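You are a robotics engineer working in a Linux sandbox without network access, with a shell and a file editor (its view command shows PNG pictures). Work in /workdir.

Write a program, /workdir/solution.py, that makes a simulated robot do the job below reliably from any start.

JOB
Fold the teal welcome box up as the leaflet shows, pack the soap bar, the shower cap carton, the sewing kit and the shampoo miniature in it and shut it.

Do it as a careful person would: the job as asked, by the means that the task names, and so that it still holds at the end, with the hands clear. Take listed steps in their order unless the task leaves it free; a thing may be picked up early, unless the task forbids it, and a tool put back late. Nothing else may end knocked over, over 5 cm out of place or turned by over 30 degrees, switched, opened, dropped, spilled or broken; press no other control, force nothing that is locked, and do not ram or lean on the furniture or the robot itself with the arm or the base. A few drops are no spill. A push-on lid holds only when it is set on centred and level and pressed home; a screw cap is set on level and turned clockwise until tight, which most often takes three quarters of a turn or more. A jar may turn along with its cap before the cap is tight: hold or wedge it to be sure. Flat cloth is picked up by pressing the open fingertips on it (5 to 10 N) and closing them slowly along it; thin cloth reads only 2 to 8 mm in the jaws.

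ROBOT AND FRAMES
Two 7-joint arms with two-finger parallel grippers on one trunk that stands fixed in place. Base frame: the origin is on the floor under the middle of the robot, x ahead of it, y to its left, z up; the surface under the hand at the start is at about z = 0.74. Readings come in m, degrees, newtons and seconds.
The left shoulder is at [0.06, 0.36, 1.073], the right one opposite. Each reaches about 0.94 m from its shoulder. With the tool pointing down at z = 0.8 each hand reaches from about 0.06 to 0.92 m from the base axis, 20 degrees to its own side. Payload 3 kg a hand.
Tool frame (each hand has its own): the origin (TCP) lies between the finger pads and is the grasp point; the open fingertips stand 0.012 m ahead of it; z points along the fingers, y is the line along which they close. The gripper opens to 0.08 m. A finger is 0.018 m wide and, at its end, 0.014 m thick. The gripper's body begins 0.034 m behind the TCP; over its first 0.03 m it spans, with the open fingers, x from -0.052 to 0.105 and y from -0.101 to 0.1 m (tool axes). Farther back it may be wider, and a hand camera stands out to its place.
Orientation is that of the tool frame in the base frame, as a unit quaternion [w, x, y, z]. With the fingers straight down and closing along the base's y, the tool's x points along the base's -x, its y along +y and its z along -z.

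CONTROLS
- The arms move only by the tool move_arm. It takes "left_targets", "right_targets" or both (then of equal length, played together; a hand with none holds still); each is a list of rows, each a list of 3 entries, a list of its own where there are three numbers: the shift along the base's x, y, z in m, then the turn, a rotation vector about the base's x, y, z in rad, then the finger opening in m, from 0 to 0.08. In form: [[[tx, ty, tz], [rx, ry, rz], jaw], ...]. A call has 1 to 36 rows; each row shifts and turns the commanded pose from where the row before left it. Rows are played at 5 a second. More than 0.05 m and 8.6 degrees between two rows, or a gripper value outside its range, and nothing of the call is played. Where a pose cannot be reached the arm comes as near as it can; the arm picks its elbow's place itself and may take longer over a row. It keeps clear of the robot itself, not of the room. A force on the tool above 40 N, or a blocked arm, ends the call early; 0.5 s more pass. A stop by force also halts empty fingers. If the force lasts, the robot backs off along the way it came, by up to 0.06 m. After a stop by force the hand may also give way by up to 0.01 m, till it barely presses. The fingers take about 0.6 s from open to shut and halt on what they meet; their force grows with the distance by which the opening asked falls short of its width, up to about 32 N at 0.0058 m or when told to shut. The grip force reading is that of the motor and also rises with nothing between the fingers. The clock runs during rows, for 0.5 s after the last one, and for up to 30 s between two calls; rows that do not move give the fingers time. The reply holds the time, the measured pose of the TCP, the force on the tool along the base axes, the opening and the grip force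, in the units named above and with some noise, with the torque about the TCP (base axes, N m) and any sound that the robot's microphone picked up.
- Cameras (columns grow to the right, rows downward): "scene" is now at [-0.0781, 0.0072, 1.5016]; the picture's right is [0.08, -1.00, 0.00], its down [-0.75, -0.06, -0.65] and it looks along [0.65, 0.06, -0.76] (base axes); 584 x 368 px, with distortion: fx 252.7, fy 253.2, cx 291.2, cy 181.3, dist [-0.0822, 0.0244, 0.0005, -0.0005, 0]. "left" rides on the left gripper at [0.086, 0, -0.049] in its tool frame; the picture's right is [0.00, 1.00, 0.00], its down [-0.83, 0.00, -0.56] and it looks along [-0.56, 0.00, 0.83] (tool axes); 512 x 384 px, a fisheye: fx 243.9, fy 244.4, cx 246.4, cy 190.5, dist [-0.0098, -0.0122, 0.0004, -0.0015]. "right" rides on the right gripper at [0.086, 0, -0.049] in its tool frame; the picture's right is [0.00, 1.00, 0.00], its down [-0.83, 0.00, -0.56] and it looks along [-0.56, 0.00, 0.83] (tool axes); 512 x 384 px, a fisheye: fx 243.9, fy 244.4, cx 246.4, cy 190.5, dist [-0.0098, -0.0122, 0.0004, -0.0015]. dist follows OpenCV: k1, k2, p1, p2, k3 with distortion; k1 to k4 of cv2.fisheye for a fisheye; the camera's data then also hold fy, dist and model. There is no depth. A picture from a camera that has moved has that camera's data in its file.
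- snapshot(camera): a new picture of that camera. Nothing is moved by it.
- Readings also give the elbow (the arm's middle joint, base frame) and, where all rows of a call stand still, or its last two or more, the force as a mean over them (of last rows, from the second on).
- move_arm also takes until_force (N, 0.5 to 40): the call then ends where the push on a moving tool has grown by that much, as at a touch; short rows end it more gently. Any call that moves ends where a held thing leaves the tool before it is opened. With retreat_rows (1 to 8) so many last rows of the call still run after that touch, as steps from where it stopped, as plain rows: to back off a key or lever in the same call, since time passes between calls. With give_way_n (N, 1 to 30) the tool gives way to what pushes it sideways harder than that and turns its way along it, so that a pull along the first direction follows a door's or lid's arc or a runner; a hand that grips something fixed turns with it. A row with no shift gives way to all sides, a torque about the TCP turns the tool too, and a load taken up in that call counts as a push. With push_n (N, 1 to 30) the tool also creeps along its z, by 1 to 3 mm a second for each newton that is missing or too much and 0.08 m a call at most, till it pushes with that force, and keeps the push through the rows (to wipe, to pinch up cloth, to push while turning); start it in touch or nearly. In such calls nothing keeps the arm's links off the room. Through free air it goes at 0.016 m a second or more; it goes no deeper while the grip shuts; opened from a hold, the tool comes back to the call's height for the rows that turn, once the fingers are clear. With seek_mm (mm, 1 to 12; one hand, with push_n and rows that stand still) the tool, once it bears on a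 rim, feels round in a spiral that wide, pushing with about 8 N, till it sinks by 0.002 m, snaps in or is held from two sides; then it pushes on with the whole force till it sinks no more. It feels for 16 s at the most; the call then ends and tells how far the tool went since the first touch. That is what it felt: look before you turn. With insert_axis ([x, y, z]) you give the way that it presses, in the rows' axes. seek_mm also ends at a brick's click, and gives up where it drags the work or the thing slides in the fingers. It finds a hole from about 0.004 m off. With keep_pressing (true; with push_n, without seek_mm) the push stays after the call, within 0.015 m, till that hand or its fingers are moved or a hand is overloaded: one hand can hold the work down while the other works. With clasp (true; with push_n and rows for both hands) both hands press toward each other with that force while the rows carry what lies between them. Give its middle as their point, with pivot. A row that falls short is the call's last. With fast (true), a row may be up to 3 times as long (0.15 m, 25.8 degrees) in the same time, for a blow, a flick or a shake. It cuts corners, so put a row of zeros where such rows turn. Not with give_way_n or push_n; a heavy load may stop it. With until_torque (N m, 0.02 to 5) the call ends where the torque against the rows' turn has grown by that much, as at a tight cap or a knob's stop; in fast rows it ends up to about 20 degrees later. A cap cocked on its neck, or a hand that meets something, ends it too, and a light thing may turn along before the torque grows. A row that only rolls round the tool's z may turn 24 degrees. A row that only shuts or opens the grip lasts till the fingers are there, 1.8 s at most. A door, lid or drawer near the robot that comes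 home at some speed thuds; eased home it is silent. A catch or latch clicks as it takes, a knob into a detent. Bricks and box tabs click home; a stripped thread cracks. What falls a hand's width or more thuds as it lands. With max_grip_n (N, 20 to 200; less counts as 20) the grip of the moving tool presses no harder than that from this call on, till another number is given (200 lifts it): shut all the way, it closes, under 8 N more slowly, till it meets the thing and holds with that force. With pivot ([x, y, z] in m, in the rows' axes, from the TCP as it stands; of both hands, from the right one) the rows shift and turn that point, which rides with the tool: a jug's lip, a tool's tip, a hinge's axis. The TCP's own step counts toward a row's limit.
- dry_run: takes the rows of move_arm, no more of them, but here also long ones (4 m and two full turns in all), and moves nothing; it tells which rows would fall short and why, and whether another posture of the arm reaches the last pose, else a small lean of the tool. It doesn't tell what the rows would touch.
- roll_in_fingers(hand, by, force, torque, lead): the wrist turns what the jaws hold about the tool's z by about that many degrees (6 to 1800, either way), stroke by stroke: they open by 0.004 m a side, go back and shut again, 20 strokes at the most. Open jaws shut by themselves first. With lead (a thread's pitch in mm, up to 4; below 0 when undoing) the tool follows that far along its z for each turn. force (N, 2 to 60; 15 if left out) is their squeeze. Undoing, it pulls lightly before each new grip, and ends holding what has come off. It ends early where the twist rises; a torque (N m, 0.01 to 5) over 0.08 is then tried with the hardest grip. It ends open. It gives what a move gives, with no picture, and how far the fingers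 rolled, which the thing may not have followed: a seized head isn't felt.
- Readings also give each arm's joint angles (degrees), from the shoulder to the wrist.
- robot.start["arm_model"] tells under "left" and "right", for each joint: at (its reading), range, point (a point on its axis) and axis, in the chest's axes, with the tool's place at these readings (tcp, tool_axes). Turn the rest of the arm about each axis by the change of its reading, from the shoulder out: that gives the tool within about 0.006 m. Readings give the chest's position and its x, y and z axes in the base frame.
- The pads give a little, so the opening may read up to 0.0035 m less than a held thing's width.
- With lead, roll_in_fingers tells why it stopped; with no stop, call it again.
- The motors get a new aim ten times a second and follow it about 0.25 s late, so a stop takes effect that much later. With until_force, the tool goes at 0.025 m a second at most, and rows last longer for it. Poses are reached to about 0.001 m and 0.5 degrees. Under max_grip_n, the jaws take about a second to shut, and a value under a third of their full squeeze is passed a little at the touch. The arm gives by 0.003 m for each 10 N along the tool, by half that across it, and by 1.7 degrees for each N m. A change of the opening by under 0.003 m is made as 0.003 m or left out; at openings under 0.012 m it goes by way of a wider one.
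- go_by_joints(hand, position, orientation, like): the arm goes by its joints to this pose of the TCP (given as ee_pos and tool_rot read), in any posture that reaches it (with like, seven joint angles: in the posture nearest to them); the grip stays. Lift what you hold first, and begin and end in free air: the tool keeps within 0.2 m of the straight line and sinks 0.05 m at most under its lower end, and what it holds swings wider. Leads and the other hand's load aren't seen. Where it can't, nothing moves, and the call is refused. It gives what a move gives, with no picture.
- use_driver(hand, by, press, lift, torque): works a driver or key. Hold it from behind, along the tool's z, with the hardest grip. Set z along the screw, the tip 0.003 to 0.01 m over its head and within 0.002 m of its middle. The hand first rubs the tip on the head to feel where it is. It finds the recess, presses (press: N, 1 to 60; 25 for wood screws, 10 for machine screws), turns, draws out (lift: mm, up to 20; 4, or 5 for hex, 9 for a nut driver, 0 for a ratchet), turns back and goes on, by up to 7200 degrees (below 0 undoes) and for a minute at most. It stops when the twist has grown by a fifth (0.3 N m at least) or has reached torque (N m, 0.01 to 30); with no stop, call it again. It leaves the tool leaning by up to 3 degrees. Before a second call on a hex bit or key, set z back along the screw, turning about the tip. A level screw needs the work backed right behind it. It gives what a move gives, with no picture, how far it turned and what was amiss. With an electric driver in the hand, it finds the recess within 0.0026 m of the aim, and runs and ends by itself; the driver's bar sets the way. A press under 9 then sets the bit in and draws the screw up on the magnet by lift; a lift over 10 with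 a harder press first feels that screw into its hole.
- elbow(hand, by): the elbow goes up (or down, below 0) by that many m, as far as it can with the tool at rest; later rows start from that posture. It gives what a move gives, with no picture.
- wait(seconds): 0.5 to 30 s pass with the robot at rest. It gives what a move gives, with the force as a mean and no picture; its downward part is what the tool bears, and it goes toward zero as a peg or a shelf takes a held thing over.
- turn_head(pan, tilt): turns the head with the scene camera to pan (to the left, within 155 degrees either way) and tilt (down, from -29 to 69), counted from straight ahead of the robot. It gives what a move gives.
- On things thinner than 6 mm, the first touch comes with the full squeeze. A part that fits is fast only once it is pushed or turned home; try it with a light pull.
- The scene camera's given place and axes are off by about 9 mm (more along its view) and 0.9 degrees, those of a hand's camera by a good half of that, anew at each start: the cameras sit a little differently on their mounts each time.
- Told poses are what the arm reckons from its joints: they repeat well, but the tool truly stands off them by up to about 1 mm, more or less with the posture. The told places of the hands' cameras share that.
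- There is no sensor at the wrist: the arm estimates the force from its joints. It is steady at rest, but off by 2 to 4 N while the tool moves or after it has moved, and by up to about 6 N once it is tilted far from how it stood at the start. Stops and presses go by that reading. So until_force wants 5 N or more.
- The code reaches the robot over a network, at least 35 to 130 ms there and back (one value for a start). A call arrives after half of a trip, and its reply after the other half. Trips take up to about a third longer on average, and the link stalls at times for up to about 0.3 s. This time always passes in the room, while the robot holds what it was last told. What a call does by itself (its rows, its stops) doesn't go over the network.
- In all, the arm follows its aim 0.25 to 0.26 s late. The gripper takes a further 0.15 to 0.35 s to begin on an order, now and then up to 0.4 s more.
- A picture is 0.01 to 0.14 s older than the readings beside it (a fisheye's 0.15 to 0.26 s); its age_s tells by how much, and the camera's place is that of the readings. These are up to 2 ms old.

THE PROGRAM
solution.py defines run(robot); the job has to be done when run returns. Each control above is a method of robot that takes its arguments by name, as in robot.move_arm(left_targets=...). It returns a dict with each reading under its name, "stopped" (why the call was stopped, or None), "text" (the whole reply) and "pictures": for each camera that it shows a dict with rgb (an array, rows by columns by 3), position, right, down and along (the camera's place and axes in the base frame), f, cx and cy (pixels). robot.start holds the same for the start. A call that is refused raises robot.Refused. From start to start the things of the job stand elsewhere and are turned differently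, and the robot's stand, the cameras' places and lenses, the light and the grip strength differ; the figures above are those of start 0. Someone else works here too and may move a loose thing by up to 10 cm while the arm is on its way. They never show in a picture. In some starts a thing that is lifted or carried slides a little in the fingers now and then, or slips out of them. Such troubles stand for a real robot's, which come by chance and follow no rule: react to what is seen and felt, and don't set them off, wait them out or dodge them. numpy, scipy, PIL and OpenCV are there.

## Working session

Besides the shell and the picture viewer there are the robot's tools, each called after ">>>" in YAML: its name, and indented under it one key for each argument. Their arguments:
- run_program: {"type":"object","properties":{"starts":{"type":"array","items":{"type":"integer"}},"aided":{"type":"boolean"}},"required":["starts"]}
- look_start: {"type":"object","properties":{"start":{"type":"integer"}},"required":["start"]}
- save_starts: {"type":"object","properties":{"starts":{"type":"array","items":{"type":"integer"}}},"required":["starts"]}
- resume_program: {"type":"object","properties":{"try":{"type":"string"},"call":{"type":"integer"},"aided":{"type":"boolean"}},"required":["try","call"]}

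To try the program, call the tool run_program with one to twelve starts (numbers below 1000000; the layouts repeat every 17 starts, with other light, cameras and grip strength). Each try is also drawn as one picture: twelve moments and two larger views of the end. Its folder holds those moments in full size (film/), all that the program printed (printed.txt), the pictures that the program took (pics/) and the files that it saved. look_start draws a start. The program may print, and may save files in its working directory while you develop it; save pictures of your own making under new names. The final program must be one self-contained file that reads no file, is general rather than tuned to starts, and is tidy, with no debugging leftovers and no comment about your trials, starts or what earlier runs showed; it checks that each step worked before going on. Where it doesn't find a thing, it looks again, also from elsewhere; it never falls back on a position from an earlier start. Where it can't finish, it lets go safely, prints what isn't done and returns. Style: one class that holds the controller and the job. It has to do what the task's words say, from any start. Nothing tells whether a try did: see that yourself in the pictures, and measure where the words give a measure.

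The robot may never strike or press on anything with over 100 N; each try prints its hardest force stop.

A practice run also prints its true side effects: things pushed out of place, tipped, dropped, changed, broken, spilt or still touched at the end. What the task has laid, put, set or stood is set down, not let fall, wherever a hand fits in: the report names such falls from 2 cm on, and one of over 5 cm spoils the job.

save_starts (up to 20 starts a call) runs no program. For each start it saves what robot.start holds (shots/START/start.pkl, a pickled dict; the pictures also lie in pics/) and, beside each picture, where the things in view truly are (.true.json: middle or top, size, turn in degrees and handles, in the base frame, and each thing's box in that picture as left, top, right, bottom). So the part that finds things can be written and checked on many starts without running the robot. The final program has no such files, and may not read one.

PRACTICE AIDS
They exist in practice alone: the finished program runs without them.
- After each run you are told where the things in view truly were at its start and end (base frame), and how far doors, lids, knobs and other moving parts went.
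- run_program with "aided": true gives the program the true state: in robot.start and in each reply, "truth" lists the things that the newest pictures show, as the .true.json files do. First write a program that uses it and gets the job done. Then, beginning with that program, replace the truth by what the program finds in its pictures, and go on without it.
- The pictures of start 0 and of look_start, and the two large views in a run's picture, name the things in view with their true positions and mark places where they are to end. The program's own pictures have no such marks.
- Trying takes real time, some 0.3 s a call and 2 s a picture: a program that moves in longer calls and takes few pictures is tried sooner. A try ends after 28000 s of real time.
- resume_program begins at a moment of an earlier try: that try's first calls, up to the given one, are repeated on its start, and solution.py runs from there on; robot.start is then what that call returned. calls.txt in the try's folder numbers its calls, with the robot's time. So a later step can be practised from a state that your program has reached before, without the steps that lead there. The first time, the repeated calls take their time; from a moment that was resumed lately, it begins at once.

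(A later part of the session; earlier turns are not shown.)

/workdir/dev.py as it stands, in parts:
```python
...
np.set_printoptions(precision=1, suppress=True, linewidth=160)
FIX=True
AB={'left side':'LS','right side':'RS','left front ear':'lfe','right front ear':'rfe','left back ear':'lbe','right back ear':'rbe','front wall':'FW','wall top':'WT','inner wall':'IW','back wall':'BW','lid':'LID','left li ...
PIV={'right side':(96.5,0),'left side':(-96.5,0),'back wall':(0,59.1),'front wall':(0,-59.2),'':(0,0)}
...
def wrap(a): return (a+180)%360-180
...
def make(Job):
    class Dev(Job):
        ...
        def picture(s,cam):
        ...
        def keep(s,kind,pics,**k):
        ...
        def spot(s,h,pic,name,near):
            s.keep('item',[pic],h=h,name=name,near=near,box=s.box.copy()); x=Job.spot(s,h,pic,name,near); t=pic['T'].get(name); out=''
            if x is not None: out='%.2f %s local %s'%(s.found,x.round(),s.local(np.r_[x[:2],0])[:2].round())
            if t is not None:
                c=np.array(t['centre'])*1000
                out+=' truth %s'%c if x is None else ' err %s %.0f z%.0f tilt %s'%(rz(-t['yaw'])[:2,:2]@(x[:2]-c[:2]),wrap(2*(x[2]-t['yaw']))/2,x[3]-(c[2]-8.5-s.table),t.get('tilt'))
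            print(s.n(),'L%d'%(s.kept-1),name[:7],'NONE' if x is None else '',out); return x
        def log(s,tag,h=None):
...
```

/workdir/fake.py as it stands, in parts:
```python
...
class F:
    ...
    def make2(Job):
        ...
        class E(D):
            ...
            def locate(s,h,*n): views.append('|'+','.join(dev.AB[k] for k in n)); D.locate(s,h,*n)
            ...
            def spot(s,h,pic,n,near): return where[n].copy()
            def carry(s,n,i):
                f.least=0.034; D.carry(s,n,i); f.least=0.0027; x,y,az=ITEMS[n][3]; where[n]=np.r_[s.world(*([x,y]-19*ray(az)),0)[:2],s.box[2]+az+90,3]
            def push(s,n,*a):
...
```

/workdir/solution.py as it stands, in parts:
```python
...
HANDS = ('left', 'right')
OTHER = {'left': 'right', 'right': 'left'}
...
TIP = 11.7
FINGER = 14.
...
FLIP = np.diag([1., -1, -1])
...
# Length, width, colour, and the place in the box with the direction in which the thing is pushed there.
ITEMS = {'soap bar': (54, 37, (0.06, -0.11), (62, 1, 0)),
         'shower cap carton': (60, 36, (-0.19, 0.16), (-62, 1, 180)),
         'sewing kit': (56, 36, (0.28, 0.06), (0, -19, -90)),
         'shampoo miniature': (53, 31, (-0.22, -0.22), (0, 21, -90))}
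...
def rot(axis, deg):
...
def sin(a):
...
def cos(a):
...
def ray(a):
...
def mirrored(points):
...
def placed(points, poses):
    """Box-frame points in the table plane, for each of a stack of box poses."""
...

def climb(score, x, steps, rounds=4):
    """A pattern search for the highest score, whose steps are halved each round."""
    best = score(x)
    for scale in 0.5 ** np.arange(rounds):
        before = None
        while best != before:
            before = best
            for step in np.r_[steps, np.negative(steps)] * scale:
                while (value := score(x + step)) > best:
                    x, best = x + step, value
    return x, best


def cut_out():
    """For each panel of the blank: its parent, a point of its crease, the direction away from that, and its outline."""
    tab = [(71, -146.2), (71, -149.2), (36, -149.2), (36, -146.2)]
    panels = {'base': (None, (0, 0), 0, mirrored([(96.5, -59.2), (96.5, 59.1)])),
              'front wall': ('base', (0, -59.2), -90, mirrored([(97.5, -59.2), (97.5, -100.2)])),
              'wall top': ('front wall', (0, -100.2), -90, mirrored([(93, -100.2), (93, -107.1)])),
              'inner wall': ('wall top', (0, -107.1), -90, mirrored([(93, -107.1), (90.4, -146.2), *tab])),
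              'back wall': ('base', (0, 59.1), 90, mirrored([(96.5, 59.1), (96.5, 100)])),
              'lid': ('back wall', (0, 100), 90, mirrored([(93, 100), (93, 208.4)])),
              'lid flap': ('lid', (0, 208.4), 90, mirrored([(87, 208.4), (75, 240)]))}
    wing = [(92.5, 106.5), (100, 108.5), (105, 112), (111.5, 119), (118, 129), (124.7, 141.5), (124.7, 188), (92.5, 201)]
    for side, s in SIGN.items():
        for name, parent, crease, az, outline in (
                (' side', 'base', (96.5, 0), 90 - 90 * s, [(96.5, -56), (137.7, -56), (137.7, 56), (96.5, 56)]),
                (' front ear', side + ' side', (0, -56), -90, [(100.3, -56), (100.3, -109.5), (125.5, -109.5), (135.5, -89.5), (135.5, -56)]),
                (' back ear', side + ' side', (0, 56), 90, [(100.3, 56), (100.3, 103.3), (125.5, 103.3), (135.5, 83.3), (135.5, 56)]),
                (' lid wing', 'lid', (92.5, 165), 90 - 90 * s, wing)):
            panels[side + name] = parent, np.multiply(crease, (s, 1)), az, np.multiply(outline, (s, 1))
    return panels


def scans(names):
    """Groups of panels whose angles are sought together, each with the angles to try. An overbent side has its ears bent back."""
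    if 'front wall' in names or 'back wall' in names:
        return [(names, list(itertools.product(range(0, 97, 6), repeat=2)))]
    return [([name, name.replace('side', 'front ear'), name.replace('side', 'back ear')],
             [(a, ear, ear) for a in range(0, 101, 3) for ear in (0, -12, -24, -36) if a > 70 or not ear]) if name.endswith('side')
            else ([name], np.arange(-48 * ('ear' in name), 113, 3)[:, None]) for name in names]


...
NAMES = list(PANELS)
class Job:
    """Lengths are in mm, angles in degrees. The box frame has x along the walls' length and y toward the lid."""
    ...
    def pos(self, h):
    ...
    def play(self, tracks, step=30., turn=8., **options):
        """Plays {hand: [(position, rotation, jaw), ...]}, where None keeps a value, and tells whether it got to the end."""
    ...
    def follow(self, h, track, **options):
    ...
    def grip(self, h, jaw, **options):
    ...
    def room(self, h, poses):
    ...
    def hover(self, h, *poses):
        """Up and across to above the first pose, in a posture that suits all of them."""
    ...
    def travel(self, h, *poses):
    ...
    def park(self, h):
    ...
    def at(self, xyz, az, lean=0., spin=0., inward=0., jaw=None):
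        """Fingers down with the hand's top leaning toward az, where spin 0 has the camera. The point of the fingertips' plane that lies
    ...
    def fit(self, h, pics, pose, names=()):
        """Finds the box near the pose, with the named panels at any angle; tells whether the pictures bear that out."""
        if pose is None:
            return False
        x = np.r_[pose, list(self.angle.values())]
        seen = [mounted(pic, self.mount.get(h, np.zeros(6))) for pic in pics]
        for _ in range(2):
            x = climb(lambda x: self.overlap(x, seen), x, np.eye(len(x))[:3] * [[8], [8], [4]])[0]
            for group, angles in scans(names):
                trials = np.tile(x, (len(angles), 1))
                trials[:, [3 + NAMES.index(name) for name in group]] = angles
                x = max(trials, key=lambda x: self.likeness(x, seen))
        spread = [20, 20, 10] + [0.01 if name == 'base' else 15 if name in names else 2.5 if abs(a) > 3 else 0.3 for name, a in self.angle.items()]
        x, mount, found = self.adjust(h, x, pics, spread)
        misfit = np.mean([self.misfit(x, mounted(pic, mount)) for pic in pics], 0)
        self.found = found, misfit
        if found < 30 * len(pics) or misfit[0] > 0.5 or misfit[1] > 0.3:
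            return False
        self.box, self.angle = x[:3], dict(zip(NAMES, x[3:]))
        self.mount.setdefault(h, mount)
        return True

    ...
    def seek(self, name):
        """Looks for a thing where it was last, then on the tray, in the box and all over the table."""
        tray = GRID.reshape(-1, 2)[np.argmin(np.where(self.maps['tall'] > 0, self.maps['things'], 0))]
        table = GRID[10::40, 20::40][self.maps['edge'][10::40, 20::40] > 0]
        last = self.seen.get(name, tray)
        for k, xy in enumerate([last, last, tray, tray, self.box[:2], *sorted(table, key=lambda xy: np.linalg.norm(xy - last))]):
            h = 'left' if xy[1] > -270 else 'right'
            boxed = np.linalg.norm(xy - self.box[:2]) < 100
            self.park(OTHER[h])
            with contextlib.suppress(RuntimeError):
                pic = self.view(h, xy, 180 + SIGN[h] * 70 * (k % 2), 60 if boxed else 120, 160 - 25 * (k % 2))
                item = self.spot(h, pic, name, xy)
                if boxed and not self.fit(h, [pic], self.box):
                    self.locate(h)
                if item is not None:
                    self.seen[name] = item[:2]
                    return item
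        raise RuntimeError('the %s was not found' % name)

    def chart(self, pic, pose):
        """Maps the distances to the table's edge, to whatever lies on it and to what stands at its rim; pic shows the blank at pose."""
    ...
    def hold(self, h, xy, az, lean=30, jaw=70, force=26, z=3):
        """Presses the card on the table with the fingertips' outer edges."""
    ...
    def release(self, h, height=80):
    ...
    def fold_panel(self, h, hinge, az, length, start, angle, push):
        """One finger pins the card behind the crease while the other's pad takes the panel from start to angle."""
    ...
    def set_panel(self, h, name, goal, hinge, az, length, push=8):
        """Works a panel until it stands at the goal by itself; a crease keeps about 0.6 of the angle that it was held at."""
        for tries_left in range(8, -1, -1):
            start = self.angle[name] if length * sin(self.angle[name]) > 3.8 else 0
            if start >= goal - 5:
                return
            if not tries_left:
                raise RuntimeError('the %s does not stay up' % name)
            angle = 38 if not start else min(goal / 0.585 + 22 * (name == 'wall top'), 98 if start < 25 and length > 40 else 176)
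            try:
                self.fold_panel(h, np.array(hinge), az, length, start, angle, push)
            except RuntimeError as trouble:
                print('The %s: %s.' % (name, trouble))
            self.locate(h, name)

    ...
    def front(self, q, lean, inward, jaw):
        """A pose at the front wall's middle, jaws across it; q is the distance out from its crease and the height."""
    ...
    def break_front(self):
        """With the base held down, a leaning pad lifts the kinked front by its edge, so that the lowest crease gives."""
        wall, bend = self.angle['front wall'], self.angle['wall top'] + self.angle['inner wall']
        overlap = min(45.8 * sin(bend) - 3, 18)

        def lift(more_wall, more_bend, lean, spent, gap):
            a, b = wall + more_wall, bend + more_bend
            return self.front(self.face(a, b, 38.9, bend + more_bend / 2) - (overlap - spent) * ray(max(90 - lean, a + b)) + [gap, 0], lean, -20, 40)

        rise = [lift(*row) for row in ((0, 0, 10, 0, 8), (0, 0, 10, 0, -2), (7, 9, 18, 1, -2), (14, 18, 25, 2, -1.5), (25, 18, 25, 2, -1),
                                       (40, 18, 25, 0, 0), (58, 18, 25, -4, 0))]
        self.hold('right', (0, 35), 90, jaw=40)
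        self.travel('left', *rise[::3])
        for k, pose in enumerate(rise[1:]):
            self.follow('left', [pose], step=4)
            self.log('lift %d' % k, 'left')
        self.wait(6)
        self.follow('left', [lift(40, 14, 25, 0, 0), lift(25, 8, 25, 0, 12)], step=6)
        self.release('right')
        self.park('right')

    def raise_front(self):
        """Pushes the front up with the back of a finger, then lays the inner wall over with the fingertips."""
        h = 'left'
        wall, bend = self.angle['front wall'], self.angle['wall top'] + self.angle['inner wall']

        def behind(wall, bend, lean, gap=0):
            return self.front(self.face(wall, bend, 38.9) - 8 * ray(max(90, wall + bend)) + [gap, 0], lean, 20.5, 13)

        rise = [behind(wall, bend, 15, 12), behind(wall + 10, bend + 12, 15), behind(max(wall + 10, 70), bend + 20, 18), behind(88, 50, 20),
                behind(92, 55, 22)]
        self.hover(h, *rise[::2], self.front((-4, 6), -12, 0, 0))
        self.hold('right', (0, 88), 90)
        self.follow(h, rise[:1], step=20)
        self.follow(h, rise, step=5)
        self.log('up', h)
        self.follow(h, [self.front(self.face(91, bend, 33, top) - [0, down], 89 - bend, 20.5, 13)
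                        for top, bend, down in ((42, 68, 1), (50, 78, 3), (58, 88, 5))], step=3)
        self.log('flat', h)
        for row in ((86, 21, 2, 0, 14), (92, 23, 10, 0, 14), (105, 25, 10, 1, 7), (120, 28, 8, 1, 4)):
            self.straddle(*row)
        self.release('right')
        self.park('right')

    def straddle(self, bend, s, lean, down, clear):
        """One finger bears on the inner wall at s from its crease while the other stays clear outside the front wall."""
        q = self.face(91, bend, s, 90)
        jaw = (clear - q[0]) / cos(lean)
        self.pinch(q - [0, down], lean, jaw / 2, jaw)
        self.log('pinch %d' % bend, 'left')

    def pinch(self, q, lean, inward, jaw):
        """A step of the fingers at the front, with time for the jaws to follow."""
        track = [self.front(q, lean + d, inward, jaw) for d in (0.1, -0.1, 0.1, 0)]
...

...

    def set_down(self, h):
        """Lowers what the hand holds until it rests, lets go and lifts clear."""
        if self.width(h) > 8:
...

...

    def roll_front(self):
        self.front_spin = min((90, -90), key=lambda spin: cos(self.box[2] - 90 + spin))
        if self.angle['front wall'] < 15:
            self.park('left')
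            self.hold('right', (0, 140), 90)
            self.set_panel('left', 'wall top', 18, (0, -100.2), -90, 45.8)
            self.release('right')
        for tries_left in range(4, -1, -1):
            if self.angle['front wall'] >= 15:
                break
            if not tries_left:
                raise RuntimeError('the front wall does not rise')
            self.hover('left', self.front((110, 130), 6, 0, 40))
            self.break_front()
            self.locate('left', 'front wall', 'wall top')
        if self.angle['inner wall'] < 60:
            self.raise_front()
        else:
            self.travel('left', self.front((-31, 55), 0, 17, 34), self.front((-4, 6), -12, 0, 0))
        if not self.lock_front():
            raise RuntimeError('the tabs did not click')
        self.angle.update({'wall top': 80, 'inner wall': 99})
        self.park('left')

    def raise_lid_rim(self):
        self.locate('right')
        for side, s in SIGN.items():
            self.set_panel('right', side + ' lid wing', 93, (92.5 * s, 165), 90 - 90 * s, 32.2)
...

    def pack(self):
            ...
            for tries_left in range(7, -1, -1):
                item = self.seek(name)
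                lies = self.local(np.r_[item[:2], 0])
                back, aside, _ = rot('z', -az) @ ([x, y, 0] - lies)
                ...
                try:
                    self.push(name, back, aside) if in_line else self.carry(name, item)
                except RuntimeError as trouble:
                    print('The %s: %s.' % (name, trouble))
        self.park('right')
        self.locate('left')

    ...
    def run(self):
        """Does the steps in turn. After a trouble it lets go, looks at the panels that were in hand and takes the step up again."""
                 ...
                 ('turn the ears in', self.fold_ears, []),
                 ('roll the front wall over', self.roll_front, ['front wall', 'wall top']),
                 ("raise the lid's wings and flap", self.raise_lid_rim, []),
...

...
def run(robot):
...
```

```bash
cd /workdir; python - <<'E'
s=open('solution.py').read()
def rep(a,b):
    global s
    assert s.count(a)==1,(s.count(a),a)
    s=s.replace(a,b)
def between(a,b,new):
    global s
    i=s.index(a); k=s.index(b,i); s=s[:i]+new+s[k:]
rep("tab = [(71, -146.2), (71, -149.2), (36, -149.2), (36, -146.2)]","tab = [(71, -145.7), (71, -148.5), (36, -148.5), (36, -145.7)]")
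rep("(90.4, -146.2), *tab","(90.4, -145.7), *tab")
rep("mirrored([(87, 208.4), (75, 240)])","mirrored([(87, 208.4), (75, 240.8)])")
rep("wing = [(92.5, 106.5), (100, 108.5), (105, 112), (111.5, 119), (118, 129), (124.7, 141.5), (124.7, 188), (92.5, 201)]",
    "wing = [(92.5, 107.3), (100, 109.3), (105, 112.8), (111.5, 119.6), (118, 129.6), (124.7, 142), (124.7, 188.8), (92.5, 201.8)]")
rep("(100.3, -109.5), (125.5, -109.5), (135.5, -89.5)","(100.3, -109), (125.5, -109), (135.5, -89)")
rep("(100.3, 103.3), (125.5, 103.3), (135.5, 83.3), (135.5, 56)","(100.3, 103.6), (125.5, 103.6), (135, 83.6), (135, 56)")
rep("""    if 'front wall' in names or 'back wall' in names:
        return [(names, list(itertools.product(range(0, 97, 6), repeat=2)))]
""","""    pairs = list(itertools.product(range(0, 97, 6), repeat=2))
    if 'inner wall' in names:
        return [(names, [(a, b, c) for a, b in pairs for c in (0, 50, 104) if b > 40 or not c])]
    if 'front wall' in names or 'back wall' in names:
        return [(names, pairs)]
""")
rep("""        spread = [20, 20, 10] + [0.01 if name == 'base' else 15 if name in names else 2.5 if abs(a) > 3 else 0.3 for name, a in self.angle.items()]
""","""        spread = [20, 20, 10] + [15 if name in names else 0.01 if name in ('base', 'wall top', 'inner wall') else 2.5 if abs(a) > 3 else 0.3
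                                 for name, a in self.angle.items()]
""")
rep("(62, 1, 0)","(64, 1, 0)"); rep("(-62, 1, 180)","(-64, 1, 180)")
rep("""                if item is not None:
                    self.seen[name] = item[:2]
                    return item
""","""                if item is not None:
                    others = {other: self.spot(h, pic, other, xy) for other in ITEMS if other != name}
                    others = {other: pose for other, pose in others.items() if pose is not None}
                    self.seen.update({thing: pose[:2] for thing, pose in {name: item, **others}.items()})
                    return item, others
""")
rep('''"""Looks for a thing where it was last, then on the tray, in the box and all over the table."""''',
    '''"""Looks for a thing where it was last, then on the tray, in the box and all over the table; also gives the things around it."""''')
rep("""            angle = 38 if not start else min(goal / 0.585 + 22 * (name == 'wall top'), 98 if start < 25 and length > 40 else 176)
            try:
                self.fold_panel(h, np.array(hinge), az, length, start, angle, push)
            except RuntimeError as trouble:
                print('The %s: %s.' % (name, trouble))
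""","""            angle = 38 if not start else min(goal / 0.585, 98 if start < 25 and length > 40 else 176)
            with reported(name):
                self.fold_panel(h, hinge, az, length, start, angle, push)
""")
rep("""def climb(score""","""@contextlib.contextmanager
def reported(name):
    \"\"\"Prints a trouble with the named thing and goes on.\"\"\"
    try:
        yield
    except RuntimeError as trouble:
        print('The %s: %s.' % (name, trouble))


def climb(score""")
rep("overlap = min(45.8 * sin(bend) - 3, 18)","overlap = min(45.8 * sin(bend) + 41 * sin(wall) - 2.4, 18)")
rep("""        self.hold('right', (0, 35), 90, jaw=40)
        self.travel('left', *rise[::3])
""","""        self.travel('left', *rise[::3])
""")
rep("""lift(25, 8, 25, 0, 12)], step=6)
        self.release('right')
        self.park('right')
""","""lift(25, 8, 25, 0, 12)], step=6)
""")
between("        for row in ((86, 21, 2, 0, 14)","    def straddle",'''        for row in ((86, 21, 2, 0, 14), (92, 23, 10, 0, 14), (105, 25, 10, 1, 7)):
            self.straddle(*row)

    def catch_front(self):
        """Takes up a front that has sprung open: the outer finger pushes it upright, then the inner one comes down on the inner wall."""
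        rise = [self.front([0, 1.5] + 26 * ray(wall) + gap * ray(wall - 90), lean, -jaw / 2, jaw)
                for wall, gap, lean, jaw in ((25, 6, 30, 70), (60, 1.5, 30, 70), (91, 1.5, 30, 70), (91, 1.5, 30, 42), (91, 1.5, 20, 38))]
        self.hover('left', *rise[::2], self.front((-4, 6), -12, 0, 0))
        self.hold('right', (0, 88), 90)
        self.follow('left', rise[:1], step=20)
        self.follow('left', rise, step=4, turn=2)
        self.log('Tcaught', 'left')

''')
between("    def pinch(self, q","    def set_down",'''    def pinch(self, q, lean, inward, jaw, most=20):
        """A step of the fingers at the front, with time for the jaws to follow."""
        track = [self.front(q, lean + d, inward, jaw) for d in (0.1, -0.1, 0.1, 0)]
        if not any(self.play({'left': track}, step=3, max_grip_n=most) for _ in range(6)):
            raise RuntimeError('the fingers were stopped at the front wall')

    def lock_front(self):
        """Pinches the inner wall shut at its foot, then pushes it down; tells whether both tabs clicked into their slots. Leaning
        outward in the pinch lifts tabs that drag on the base."""
        h = 'left'
        self.straddle(135, 31, 4, 1, 3)
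        self.straddle(142, 36, 0, 1, 3)
        self.clicks = 0
        for jaw, z in ((31, 8), (27.9, 4.5), (24, 4.5), (20, 4.5), (16, 4.5), (12, 4.5), (0, 5)):
            self.pinch((1.5 - max(jaw, 10), z), 0, max(jaw, 10) / 2, jaw, 200 if jaw < 25 else 20)
            self.log('T%d' % jaw, h)
        for lean in (5, 10, 0, -6, 6, 12, 0):
            if self.width(h) > 13:
                self.pinch((-6, 5.5), lean, 0, 0, 200)
                self.log('Tjam %d' % lean, h)
        if self.width(h) < 13:
            for z, jaw in ((5.5, 13), (5.5, 16), (12, 16), (12, 0)):
                self.pinch((-3.4, z), 0, 0, jaw)
            for z, lean in ((6, 0), (5, -4), (4, -8), (3, -12), (2, -15)):
                if self.clicks < 2:
                    self.pinch((-3.4, z), lean, 0, 0)
                    self.log('push %d' % z, h)
        self.play({h: [self.front((-3.4, 11), 0, 0, 0)]}, step=3)
        self.grip(h, 80)
        return self.clicks >= 2

    def take(self, name, item, across, size, margin):
        """Brings a hand's open fingers down round a thing; gives that hand and its pose over the box, or None if they land on something."""
        x, y, az = ITEMS[name][3]

        def grasp(z, jaw=None):
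            return np.r_[item[:2], self.table + item[3] + z + TIP], rot('z', item[2] + across + flip) @ FLIP, jaw

        def inside(z):
            return self.at((*([x, y] - 19 * ray(az)), z), az, 0, across + spin)

        options = {}
        for h, flip, spin in itertools.product(HANDS, (0, 180), (90, -90)):
            turn = abs(wrap(self.box[2] + az + spin - item[2] - flip))
            options[h, flip, spin] = self.room(h, [grasp(6), inside(10)]) - turn / 30 + 15 * (h == 'left')
        h, flip, spin = max(options, key=options.get)
        self.park(OTHER[h])
        self.travel(h, grasp(50, size + 2 * margin), grasp(6), inside(10))
        before, item = item, self.spot(h, self.picture(h), name, item[:2])
        if item is None or np.linalg.norm(item[:2] - before[:2]) > 9 or abs(sin(item[2] - before[2])) > 0.3:
            raise RuntimeError('it is not where it was')
        item[2] = before[2] + wrap(2 * (item[2] - before[2])) / 2
        self.follow(h, [grasp(50), grasp(24)])
        return (h, inside(58)) if self.play({h: [grasp(5.5)]}, step=3, until_force=10) else None

    def carry(self, name, item, others):
        """Takes a thing by its width, or by its length where others lie too near, and sets it down in the box short of its place."""
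        length, width = ITEMS[name][:2]

        def leeway(across, size, margin):
            fingers = [(x, s * (size / 2 + margin + y)) for x in (-9, 0, 9) for y in (0, FINGER) for s in (1, -1)]
            fingers = placed(fingers, item[:3] + [0, 0, across])
            return min([2] + [(abs((fingers - pose[:2]) @ rot('z', pose[2])[:2, :2]) - np.divide(ITEMS[other][:2], 2)).max(1).min()
                              for other, pose in others.items()])

        grips = [(across, size, margin) for margin in (8, 3.5) for across, size in ((0, width), (90, length)) if not across or 'shampoo' not in name]
        for across, size, margin in sorted(grips, key=lambda grip: -leeway(*grip)):
            if taken := self.take(name, item, across, size, margin):
                break
        else:
            raise RuntimeError('the fingers found no room beside it')
        h, (end, R, _) = taken
        self.grip(h, 0, max_grip_n=20)
        self.log('grasp %d %d' % (across, margin), h)
        way = end[:2] - item[:2]
        near = item[:2] + way * max(0, 1 - 170 / np.linalg.norm(way))
        level = self.table + TIP + max(38, item[3] + 17)
        try:
            for pose in (np.r_[item[:2], level], None, None), (np.r_[near, level], R, None), (np.r_[near, end[2]], R, None), (end, R, None):
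                for tries_left in range(3, -1, -1):
                    if abs(self.width(h) - size) > 5 or not tries_left:
                        raise RuntimeError('it was missed or lost, or the hand was stopped')
                    if self.play({h: [pose]}, step=20):
                        break
        finally:
            self.seen[name] = self.pos(h)[:2]
            self.set_down(h)

''')
between("    def roll_front(self)","    def raise_lid_rim",'''    def roll_front(self):
        """The front is first kinked at the wall's top, so that a pad gets under its edge, then raised, rolled over and locked."""
        self.front_spin = min((90, -90), key=lambda spin: cos(self.box[2] - 90 + spin))
        for tries_left in range(9, -1, -1):
            if self.angle['front wall'] >= 15:
                break
            if not tries_left:
                raise RuntimeError('the front wall does not rise')
            kinked = self.angle['wall top'] + 1.9 * self.angle['front wall'] > 9.5
            self.hover('left', self.front((110, 130), 6, 0, 40))
            self.hold('right', (0, 35 if kinked else 140), 90, jaw=40 if kinked else 70)
            with reported('front wall'):
                self.break_front() if kinked else self.fold_panel('left', (0, -100.2), -90, 45.8, 0, 40, 8)
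            self.release('right')
            self.park('right')
            self.locate('left', *['front wall'] * int(kinked), 'wall top')
        self.raise_front() if self.angle['wall top'] + self.angle['inner wall'] < 70 else self.catch_front()
        self.straddle(120, 28, 8, 1, 4)
        self.release('right')
        self.park('right')
        self.angle.update({name: 90 for name in NAMES if name.endswith('side')})
        if not self.lock_front():
            raise RuntimeError('the tabs did not click')
        self.angle.update({'front wall': 89.5, 'wall top': 80, 'inner wall': 99, 'left front ear': 90, 'right front ear': 90})
        self.park('left')

''')
rep("                item = self.seek(name)\n","                item, others = self.seek(name)\n")
rep("""                try:
                    self.push(name, back, aside) if in_line else self.carry(name, item)
                except RuntimeError as trouble:
                    print('The %s: %s.' % (name, trouble))
""","""                with reported(name):
                    self.push(name, back, aside) if in_line else self.carry(name, item, others)
""")
rep("self.roll_front, ['front wall', 'wall top'])","self.roll_front, ['front wall', 'wall top', 'inner wall'])")
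open('solution.py','w').write(s)

d=open('dev.py').read()
d=d.replace("FIX=True\n","FIX=False\n")
d=d.replace("""            s.keep('item',[pic],h=h,name=name,near=near,box=s.box.copy());""","""            if getattr(s,'lastpic',None) is pic: return Job.spot(s,h,pic,name,near)
            s.lastpic=pic; s.keep('item',[pic],h=h,name=name,near=near,box=s.box.copy());""")
open('dev.py','w').write(d)
f=open('fake.py').read()
f=f.replace("def carry(s,n,i):","def carry(s,n,i,o):").replace("D.carry(s,n,i);","D.carry(s,n,i,o);")
open('fake.py','w').write(f)
E
cat > exp.py <<'E'
if int(abs(j.last['left_ee_pos'][0])*1e4)%2:
    print('VARIANT spring')
    def once(self=j):
        del self.lock_front
        self.straddle(135, 31, 4, 1, 3); self.straddle(142, 36, 0, 1, 3)
        for jaw, z in ((31, 8), (27.9, 4.5), (24, 4.5)):
            self.pinch((1.5 - max(jaw, 10), z), 0, max(jaw, 10) / 2, jaw, 200 if jaw < 25 else 20); self.log('T%d' % jaw, 'left')
        self.play({'left': [self.front((-3.4, 11), 0, 0, None)]}, step=3); self.grip('left', 80)
        return False
    j.lock_front=once
j.run()
E
python fake.py 7 11 2>&1 | cut -c1-600
```

```text
7    posture #109 ['set_panel', 'fold_panel'] right [  7.  26.  10. 115.  -7.  40.  91.] room 5 [  7.  26.  10. 115.  -7.  40.  91.]
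The box is folded, packed and shut.
end #689 0.0 real 7
| . r0/22/0 . |RS r0/-22/0 . |RS r0/-22/0 . |RS r0/22/0 . |LS r-180/0/0 . |LS r-180/0/0 . | l180/0/0 l0/-22/0 . |lbe,rbe . . |lfe,rfe . . |WT . . |FW,WT . . | . . |lw r-180/0/0 . |lw r-180/0/0 . |rw . . |rw . . |FLAP . . |FLAP . . . . . . . . . . . . l0/22/0 . | l180/0/0 l0/-22/0 |BW,LID l180/0/0 l0/-44/0 |BW,LID l180/0/0 l0/-44/0
11 The box is folded, packed and shut.
end #697 0.0 real 6
| r0/22/0 . . |RS . . |RS . . |RS . . | l180/0/0 . . |LS l-180/0/0 . |LS l-180/0/0 . | l180/0/0 . |lbe,rbe . . |lfe,rfe . . |WT . . |FW,WT . . | . . |lw r-180/0/0 . |lw r-180/0/0 . |rw . . |rw . . |FLAP . . |FLAP . . . . . . . . . . . . . . | l180/0/0 . |BW,LID l180/0/0 l0/-22/0 |BW,LID l180/0/0 l0/-22/0
```

```bash
cd /workdir; python - <<'E'
s=open('solution.py').read()
s=s.replace("""        self.straddle(142, 36, 0, 1, 3)
        self.clicks = 0
""","""        self.straddle(142, 36, 0, 1, 3)
""")
s=s.replace("kinked = self.angle['wall top'] + 1.9 * self.angle['front wall'] > 9.5","kinked = 1.9 * self.angle['front wall'] + self.angle['wall top'] + 0.85 * self.angle['inner wall'] > 9.5")
open('solution.py','w').write(s)
E
python fake.py 3 | head -1
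```

```text
3    posture #168 ['fold_ears', 'fold_ear'] right [  3. -11.  13. 171.   8.  11.  -3.] room 3 [  3. -11.  13. 171.   8.  11.  -3.]
```

>>> run_program:
  starts: [51,52,53,54,55,56,57,58,59,60,61,62]
  aided: true

```text
start 51: the program ran to its end; ended at 940 s after 531 calls; force stops 12, the hardest at 44 N; side effects: none; picture: runs/082_start51/film.png
truly, at the start (base frame, m): teal welcome box middle [0.593, -0.138, 0.741], turned 149.0 degrees; soap bar middle [0.491, 0.291, 0.752], turned 42.0 degrees; teal welcome box inside top [0.592, -0.14, 0.743], turned 149.0 degrees; shower cap carton middle [0.565, 0.35, 0.752], turned 33.0 degrees; sewing kit middle [0.543, 0.226, 0.752], turned 35.0 degrees; shampoo miniature middle [0.616, 0.282, 0.752], turned 44.0 degrees; amenity tray middle [0.554, 0.287, 0.745], turned 38.0 degrees; teal welcome box left side middle [0.693, -0.199, 0.741], turned to 0.0 degrees (shut 90.0, open 0.0); teal welcome box back wall middle [0.552, -0.207, 0.741], turned to -0.0 degrees (shut 90.0, open 0.0); teal welcome box front wall middle [0.634, -0.07, 0.741], turned to -0.0 degrees (shut 90.0, open 0.0); teal welcome box left back ear middle [0.652, -0.266, 0.741], turned to 0.0 degrees (shut 90.0, open 0.0); teal welcome box left front ear middle [0.735, -0.129, 0.741], turned to -0.0 degrees (shut 90.0, open 0.0); teal welcome box wall top middle [0.646, -0.05, 0.741], turned to 0.0 degrees (shut 90.0, open 0.0); teal welcome box inner wall middle [0.658, -0.03, 0.741], turned to 0.0 degrees (shut 90.0, open 0.0); teal welcome box lid middle [0.513, -0.271, 0.741], turned to -0.0 degrees (shut 90.0, open 0.0); teal welcome box left lid wing middle [0.603, -0.328, 0.741], turned to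 0.0 degrees (shut 90.0, open 0.0)
truly, at the end (base frame, m): teal welcome box middle [0.518, -0.161, 0.742], turned -161.0 degrees; soap bar middle [0.491, 0.291, 0.752], turned 42.0 degrees; teal welcome box inside top [0.519, -0.163, 0.743], turned -161.0 degrees; shower cap carton middle [0.565, 0.35, 0.752], turned 33.0 degrees; sewing kit middle [0.543, 0.226, 0.752], turned 35.0 degrees; shampoo miniature middle [0.616, 0.282, 0.752], turned 44.0 degrees; teal welcome box right lid wing middle [0.467, -0.344, 0.742], turned to 0.1 degrees (shut 90.0, open 0.0); teal welcome box lid flap middle [0.59, -0.374, 0.742], turned to 0.0 degrees (shut 90.0, open 0.0); teal welcome box lid middle [0.568, -0.307, 0.742], turned to 0.0 degrees (shut 90.0, open 0.0); amenity tray middle [0.554, 0.287, 0.745], turned 38.0 degrees; teal welcome box right back ear middle [0.463, -0.241, 0.766], turned to 85.2 degrees (shut 90.0, open 0.0); teal welcome box back wall middle [0.544, -0.237, 0.742], turned to -0.1 degrees (shut 90.0, open 0.0); teal welcome box right side middle [0.423, -0.193, 0.762], turned to 78.2 degrees (shut 90.0, open 0.0); teal welcome box left lid wing middle [0.67, -0.275, 0.742], turned to 0.1 degrees (shut 90.0, open 0.0); teal welcome box left back ear middle [0.611, -0.19, 0.766], turned to 85.7 degrees (shut 90.0, open 0.0); teal welcome box right front ear middle [0.43, -0.135, 0.767], turned to 95.9 degrees (shut 90.0, open 0.0)
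truly, parts that move: teal welcome box left side turns from 90 (shut) to 0 (open) degrees: 0 at the start, 0 to 151.8 on the way, 78.1 at the end; teal welcome box back wall turns from 90 (shut) to 0 (open) degrees: -0 at the start, -0.9 to 2.9 on the way, -0.1 at the end; teal welcome box front wall turns from 90 (shut) to 0 (open) degrees: -0 at the start, -0 to 91.3 on the way, 11.2 at the end; teal welcome box left back ear turns from 90 (shut) to 0 (open) degrees: 0 at the start, -49.7 to 144.9 on the way, 85.7 at the end; teal welcome box left front ear turns from 90 (shut) to 0 (open) degrees: -0 at the start, -49.8 to 146.5 on the way, 95.5 at the end; teal welcome box wall top turns from 90 (shut) to 0 (open) degrees: 0 at the start, -0.2 to 135.2 on the way, 134.1 at the end; teal welcome box inner wall turns from 90 (shut) to 0 (open) degrees: 0 at the start, 0 to 61.3 on the way, 47.5 at the end; teal welcome box lid turns from 90 (shut) to 0 (open) degrees: -0 at the start, -0.1 to 0.7 on the way, 0 at the end

start 52: the program ran to its end; ended at 1481 s after 795 calls; force stops 0; side effects: none; picture: runs/082_start52/film.png
truly, at the start (base frame, m): teal welcome box middle [0.646, -0.239, 0.741], turned 21.0 degrees; soap bar middle [0.66, 0.212, 0.752], turned 107.0 degrees; teal welcome box inside top [0.645, -0.238, 0.743], turned 21.0 degrees; shower cap carton middle [0.639, 0.303, 0.752], turned 98.0 degrees; sewing kit middle [0.742, 0.231, 0.752], turned 100.0 degrees; shampoo miniature middle [0.722, 0.321, 0.752], turned 109.0 degrees; teal welcome box left back ear middle [0.509, -0.207, 0.741], turned to 0.0 degrees (shut 90.0, open 0.0); teal welcome box back wall middle [0.618, -0.165, 0.741], turned to -0.0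 degrees (shut 90.0, open 0.0); teal welcome box left lid wing middle [0.49, -0.131, 0.741], turned to 0.0 degrees (shut 90.0, open 0.0); teal welcome box lid middle [0.591, -0.095, 0.741], turned to -0.0 degrees (shut 90.0, open 0.0); teal welcome box left side middle [0.537, -0.281, 0.741], turned to 0.0 degrees (shut 90.0, open 0.0); teal welcome box lid flap middle [0.566, -0.03, 0.741], turned to -0.0 degrees (shut 90.0, open 0.0); amenity tray middle [0.691, 0.267, 0.745], turned 103.0 degrees; teal welcome box right back ear middle [0.727, -0.124, 0.741], turned to 0.0 degrees (shut 90.0, open 0.0); teal welcome box right lid wing middle [0.69, -0.055, 0.741], turned to 0.0 degrees (shut 90.0, open 0.0); teal welcome box left front ear middle [0.566, -0.357, 0.741], turned to -0.0 degrees (shut 90.0, open 0.0)
truly, at the end (base frame, m): teal welcome box middle [0.538, -0.161, 0.741], turned -161.0 degrees; teal welcome box inside top [0.539, -0.162, 0.743], turned -161.0 degrees; teal welcome box back wall middle [0.558, -0.218, 0.762], turned to 86.9 degrees (shut 90.0, open 0.0); teal welcome box right lid wing middle [0.454, -0.194, 0.768], turned to 96.5 degrees (shut 90.0, open 0.0); teal welcome box right side middle [0.447, -0.192, 0.762], turned to 90.0 degrees (shut 90.0, open 0.0); teal welcome box lid middle [0.541, -0.167, 0.783], turned to 92.9 degrees (shut 90.0, open 0.0); amenity tray middle [0.691, 0.267, 0.745], turned 103.0 degrees
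truly, parts that move: teal welcome box left back ear turns from 90 (shut) to 0 (open) degrees: 0 at the start, -61.7 to 145.5 on the way, 89.3 at the end; teal welcome box back wall turns from 90 (shut) to 0 (open) degrees: -0 at the start, -0.1 to 90.6 on the way, 86.9 at the end; teal welcome box left lid wing turns from 90 (shut) to 0 (open) degrees: 0 at the start, 0 to 163.2 on the way, 96.4 at the end; teal welcome box lid turns from 90 (shut) to 0 (open) degrees: -0 at the start, -0.1 to 93.1 on the way, 92.9 at the end; teal welcome box left side turns from 90 (shut) to 0 (open) degrees: 0 at the start, 0 to 155.3 on the way, 90.6 at the end; teal welcome box lid flap turns from 90 (shut) to 0 (open) degrees: -0 at the start, -0 to 98.8 on the way, 85.7 at the end; teal welcome box right back ear turns from 90 (shut) to 0 (open) degrees: 0 at the start, -62.1 to 141.6 on the way, 89.3 at the end; teal welcome box right lid wing turns from 90 (shut) to 0 (open) degrees: 0 at the start, 0 to 163.6 on the way, 96.5 at the end

start 53: the program ran to its end; ended at 1258 s after 730 calls; force stops 8, the hardest at 44 N; side effects: none; picture: runs/082_start53/film.png
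truly, at the start (base frame, m): teal welcome box middle [0.547, -0.031, 0.741], turned -132.0 degrees; soap bar middle [0.717, 0.282, 0.752], turned -128.0 degrees; teal welcome box inside top [0.548, -0.032, 0.743], turned -132.0 degrees; shower cap carton middle [0.654, 0.212, 0.752], turned -137.0 degrees; sewing kit middle [0.654, 0.338, 0.752], turned -135.0 degrees; shampoo miniature middle [0.592, 0.27, 0.752], turned -126.0 degrees; teal welcome box front wall middle [0.488, 0.022, 0.741], turned to -0.0 degrees (shut 90.0, open 0.0); teal welcome box wall top middle [0.47, 0.038, 0.741], turned to 0.0 degrees (shut 90.0, open 0.0); teal welcome box right front ear middle [0.408, -0.063, 0.741], turned to -0.0 degrees (shut 90.0, open 0.0); teal welcome box right side middle [0.468, -0.118, 0.741], turned to 0.0 degrees (shut 90.0, open 0.0); teal welcome box inner wall middle [0.453, 0.054, 0.741], turned to 0.0 degrees (shut 90.0, open 0.0); amenity tray middle [0.654, 0.276, 0.745], turned -132.0 degrees; teal welcome box back wall middle [0.606, -0.085, 0.741], turned to -0.0 degrees (shut 90.0, open 0.0); teal welcome box right back ear middle [0.527, -0.171, 0.741], turned to 0.0 degrees (shut 90.0, open 0.0); teal welcome box left front ear middle [0.565, 0.11, 0.741], turned to -0.0 degrees (shut 90.0, open 0.0); teal welcome box left side middle [0.626, 0.056, 0.741], turned to 0.0 degrees (shut 90.0, open 0.0)
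truly, at the end (base frame, m): teal welcome box middle [0.524, -0.124, 0.742], turned -162.0 degrees; soap bar middle [0.717, 0.282, 0.752], turned -128.0 degrees; teal welcome box inside top [0.525, -0.126, 0.743], turned -162.0 degrees; shower cap carton middle [0.654, 0.212, 0.752], turned -137.0 degrees; sewing kit middle [0.654, 0.338, 0.752], turned -135.0 degrees; shampoo miniature middle [0.592, 0.27, 0.752], turned -126.0 degrees; teal welcome box right lid wing middle [0.471, -0.306, 0.742], turned to 0.1 degrees (shut 90.0, open 0.0); teal welcome box lid flap middle [0.594, -0.337, 0.742], turned to 0.0 degrees (shut 90.0, open 0.0); teal welcome box lid middle [0.572, -0.271, 0.742], turned to 0.1 degrees (shut 90.0, open 0.0); teal welcome box right back ear middle [0.466, -0.204, 0.768], turned to 85.1 degrees (shut 90.0, open 0.0); amenity tray middle [0.654, 0.276, 0.745], turned -132.0 degrees; teal welcome box back wall middle [0.549, -0.2, 0.742], turned to -0.2 degrees (shut 90.0, open 0.0); teal welcome box right side middle [0.427, -0.156, 0.761], turned to 73.3 degrees (shut 90.0, open 0.0); teal welcome box left lid wing middle [0.675, -0.24, 0.742], turned to 0.1 degrees (shut 90.0, open 0.0); teal welcome box left back ear middle [0.619, -0.155, 0.768], turned to 80.8 degrees (shut 90.0, open 0.0)
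truly, parts that move: teal welcome box front wall turns from 90 (shut) to 0 (open) degrees: -0 at the start, -0.1 to 91.1 on the way, 13.7 at the end; teal welcome box wall top turns from 90 (shut) to 0 (open) degrees: 0 at the start, -0.2 to 121.3 on the way, 113.3 at the end; teal welcome box right front ear turns from 90 (shut) to 0 (open) degrees: -0 at the start, -51.2 to 151.5 on the way, 89.4 at the end; teal welcome box right side turns from 90 (shut) to 0 (open) degrees: 0 at the start, 0 to 152.2 on the way, 73.3 at the end; teal welcome box inner wall turns from 90 (shut) to 0 (open) degrees: 0 at the start, -1.2 to 90.5 on the way, 69.9 at the end; teal welcome box back wall turns from 90 (shut) to 0 (open) degrees: -0 at the start, -0.3 to 1.7 on the way, -0.2 at the end; teal welcome box right back ear turns from 90 (shut) to 0 (open) degrees: 0 at the start, -51.2 to 143.7 on the way, 85.1 at the end; teal welcome box left front ear turns from 90 (shut) to 0 (open) degrees: -0 at the start, -54.1 to 138.6 on the way, 84.5 at the end

start 54: the program ran to its end; ended at 1003 s after 585 calls; force stops 13, the hardest at 44 N; side effects: none; picture: runs/082_start54/film.png
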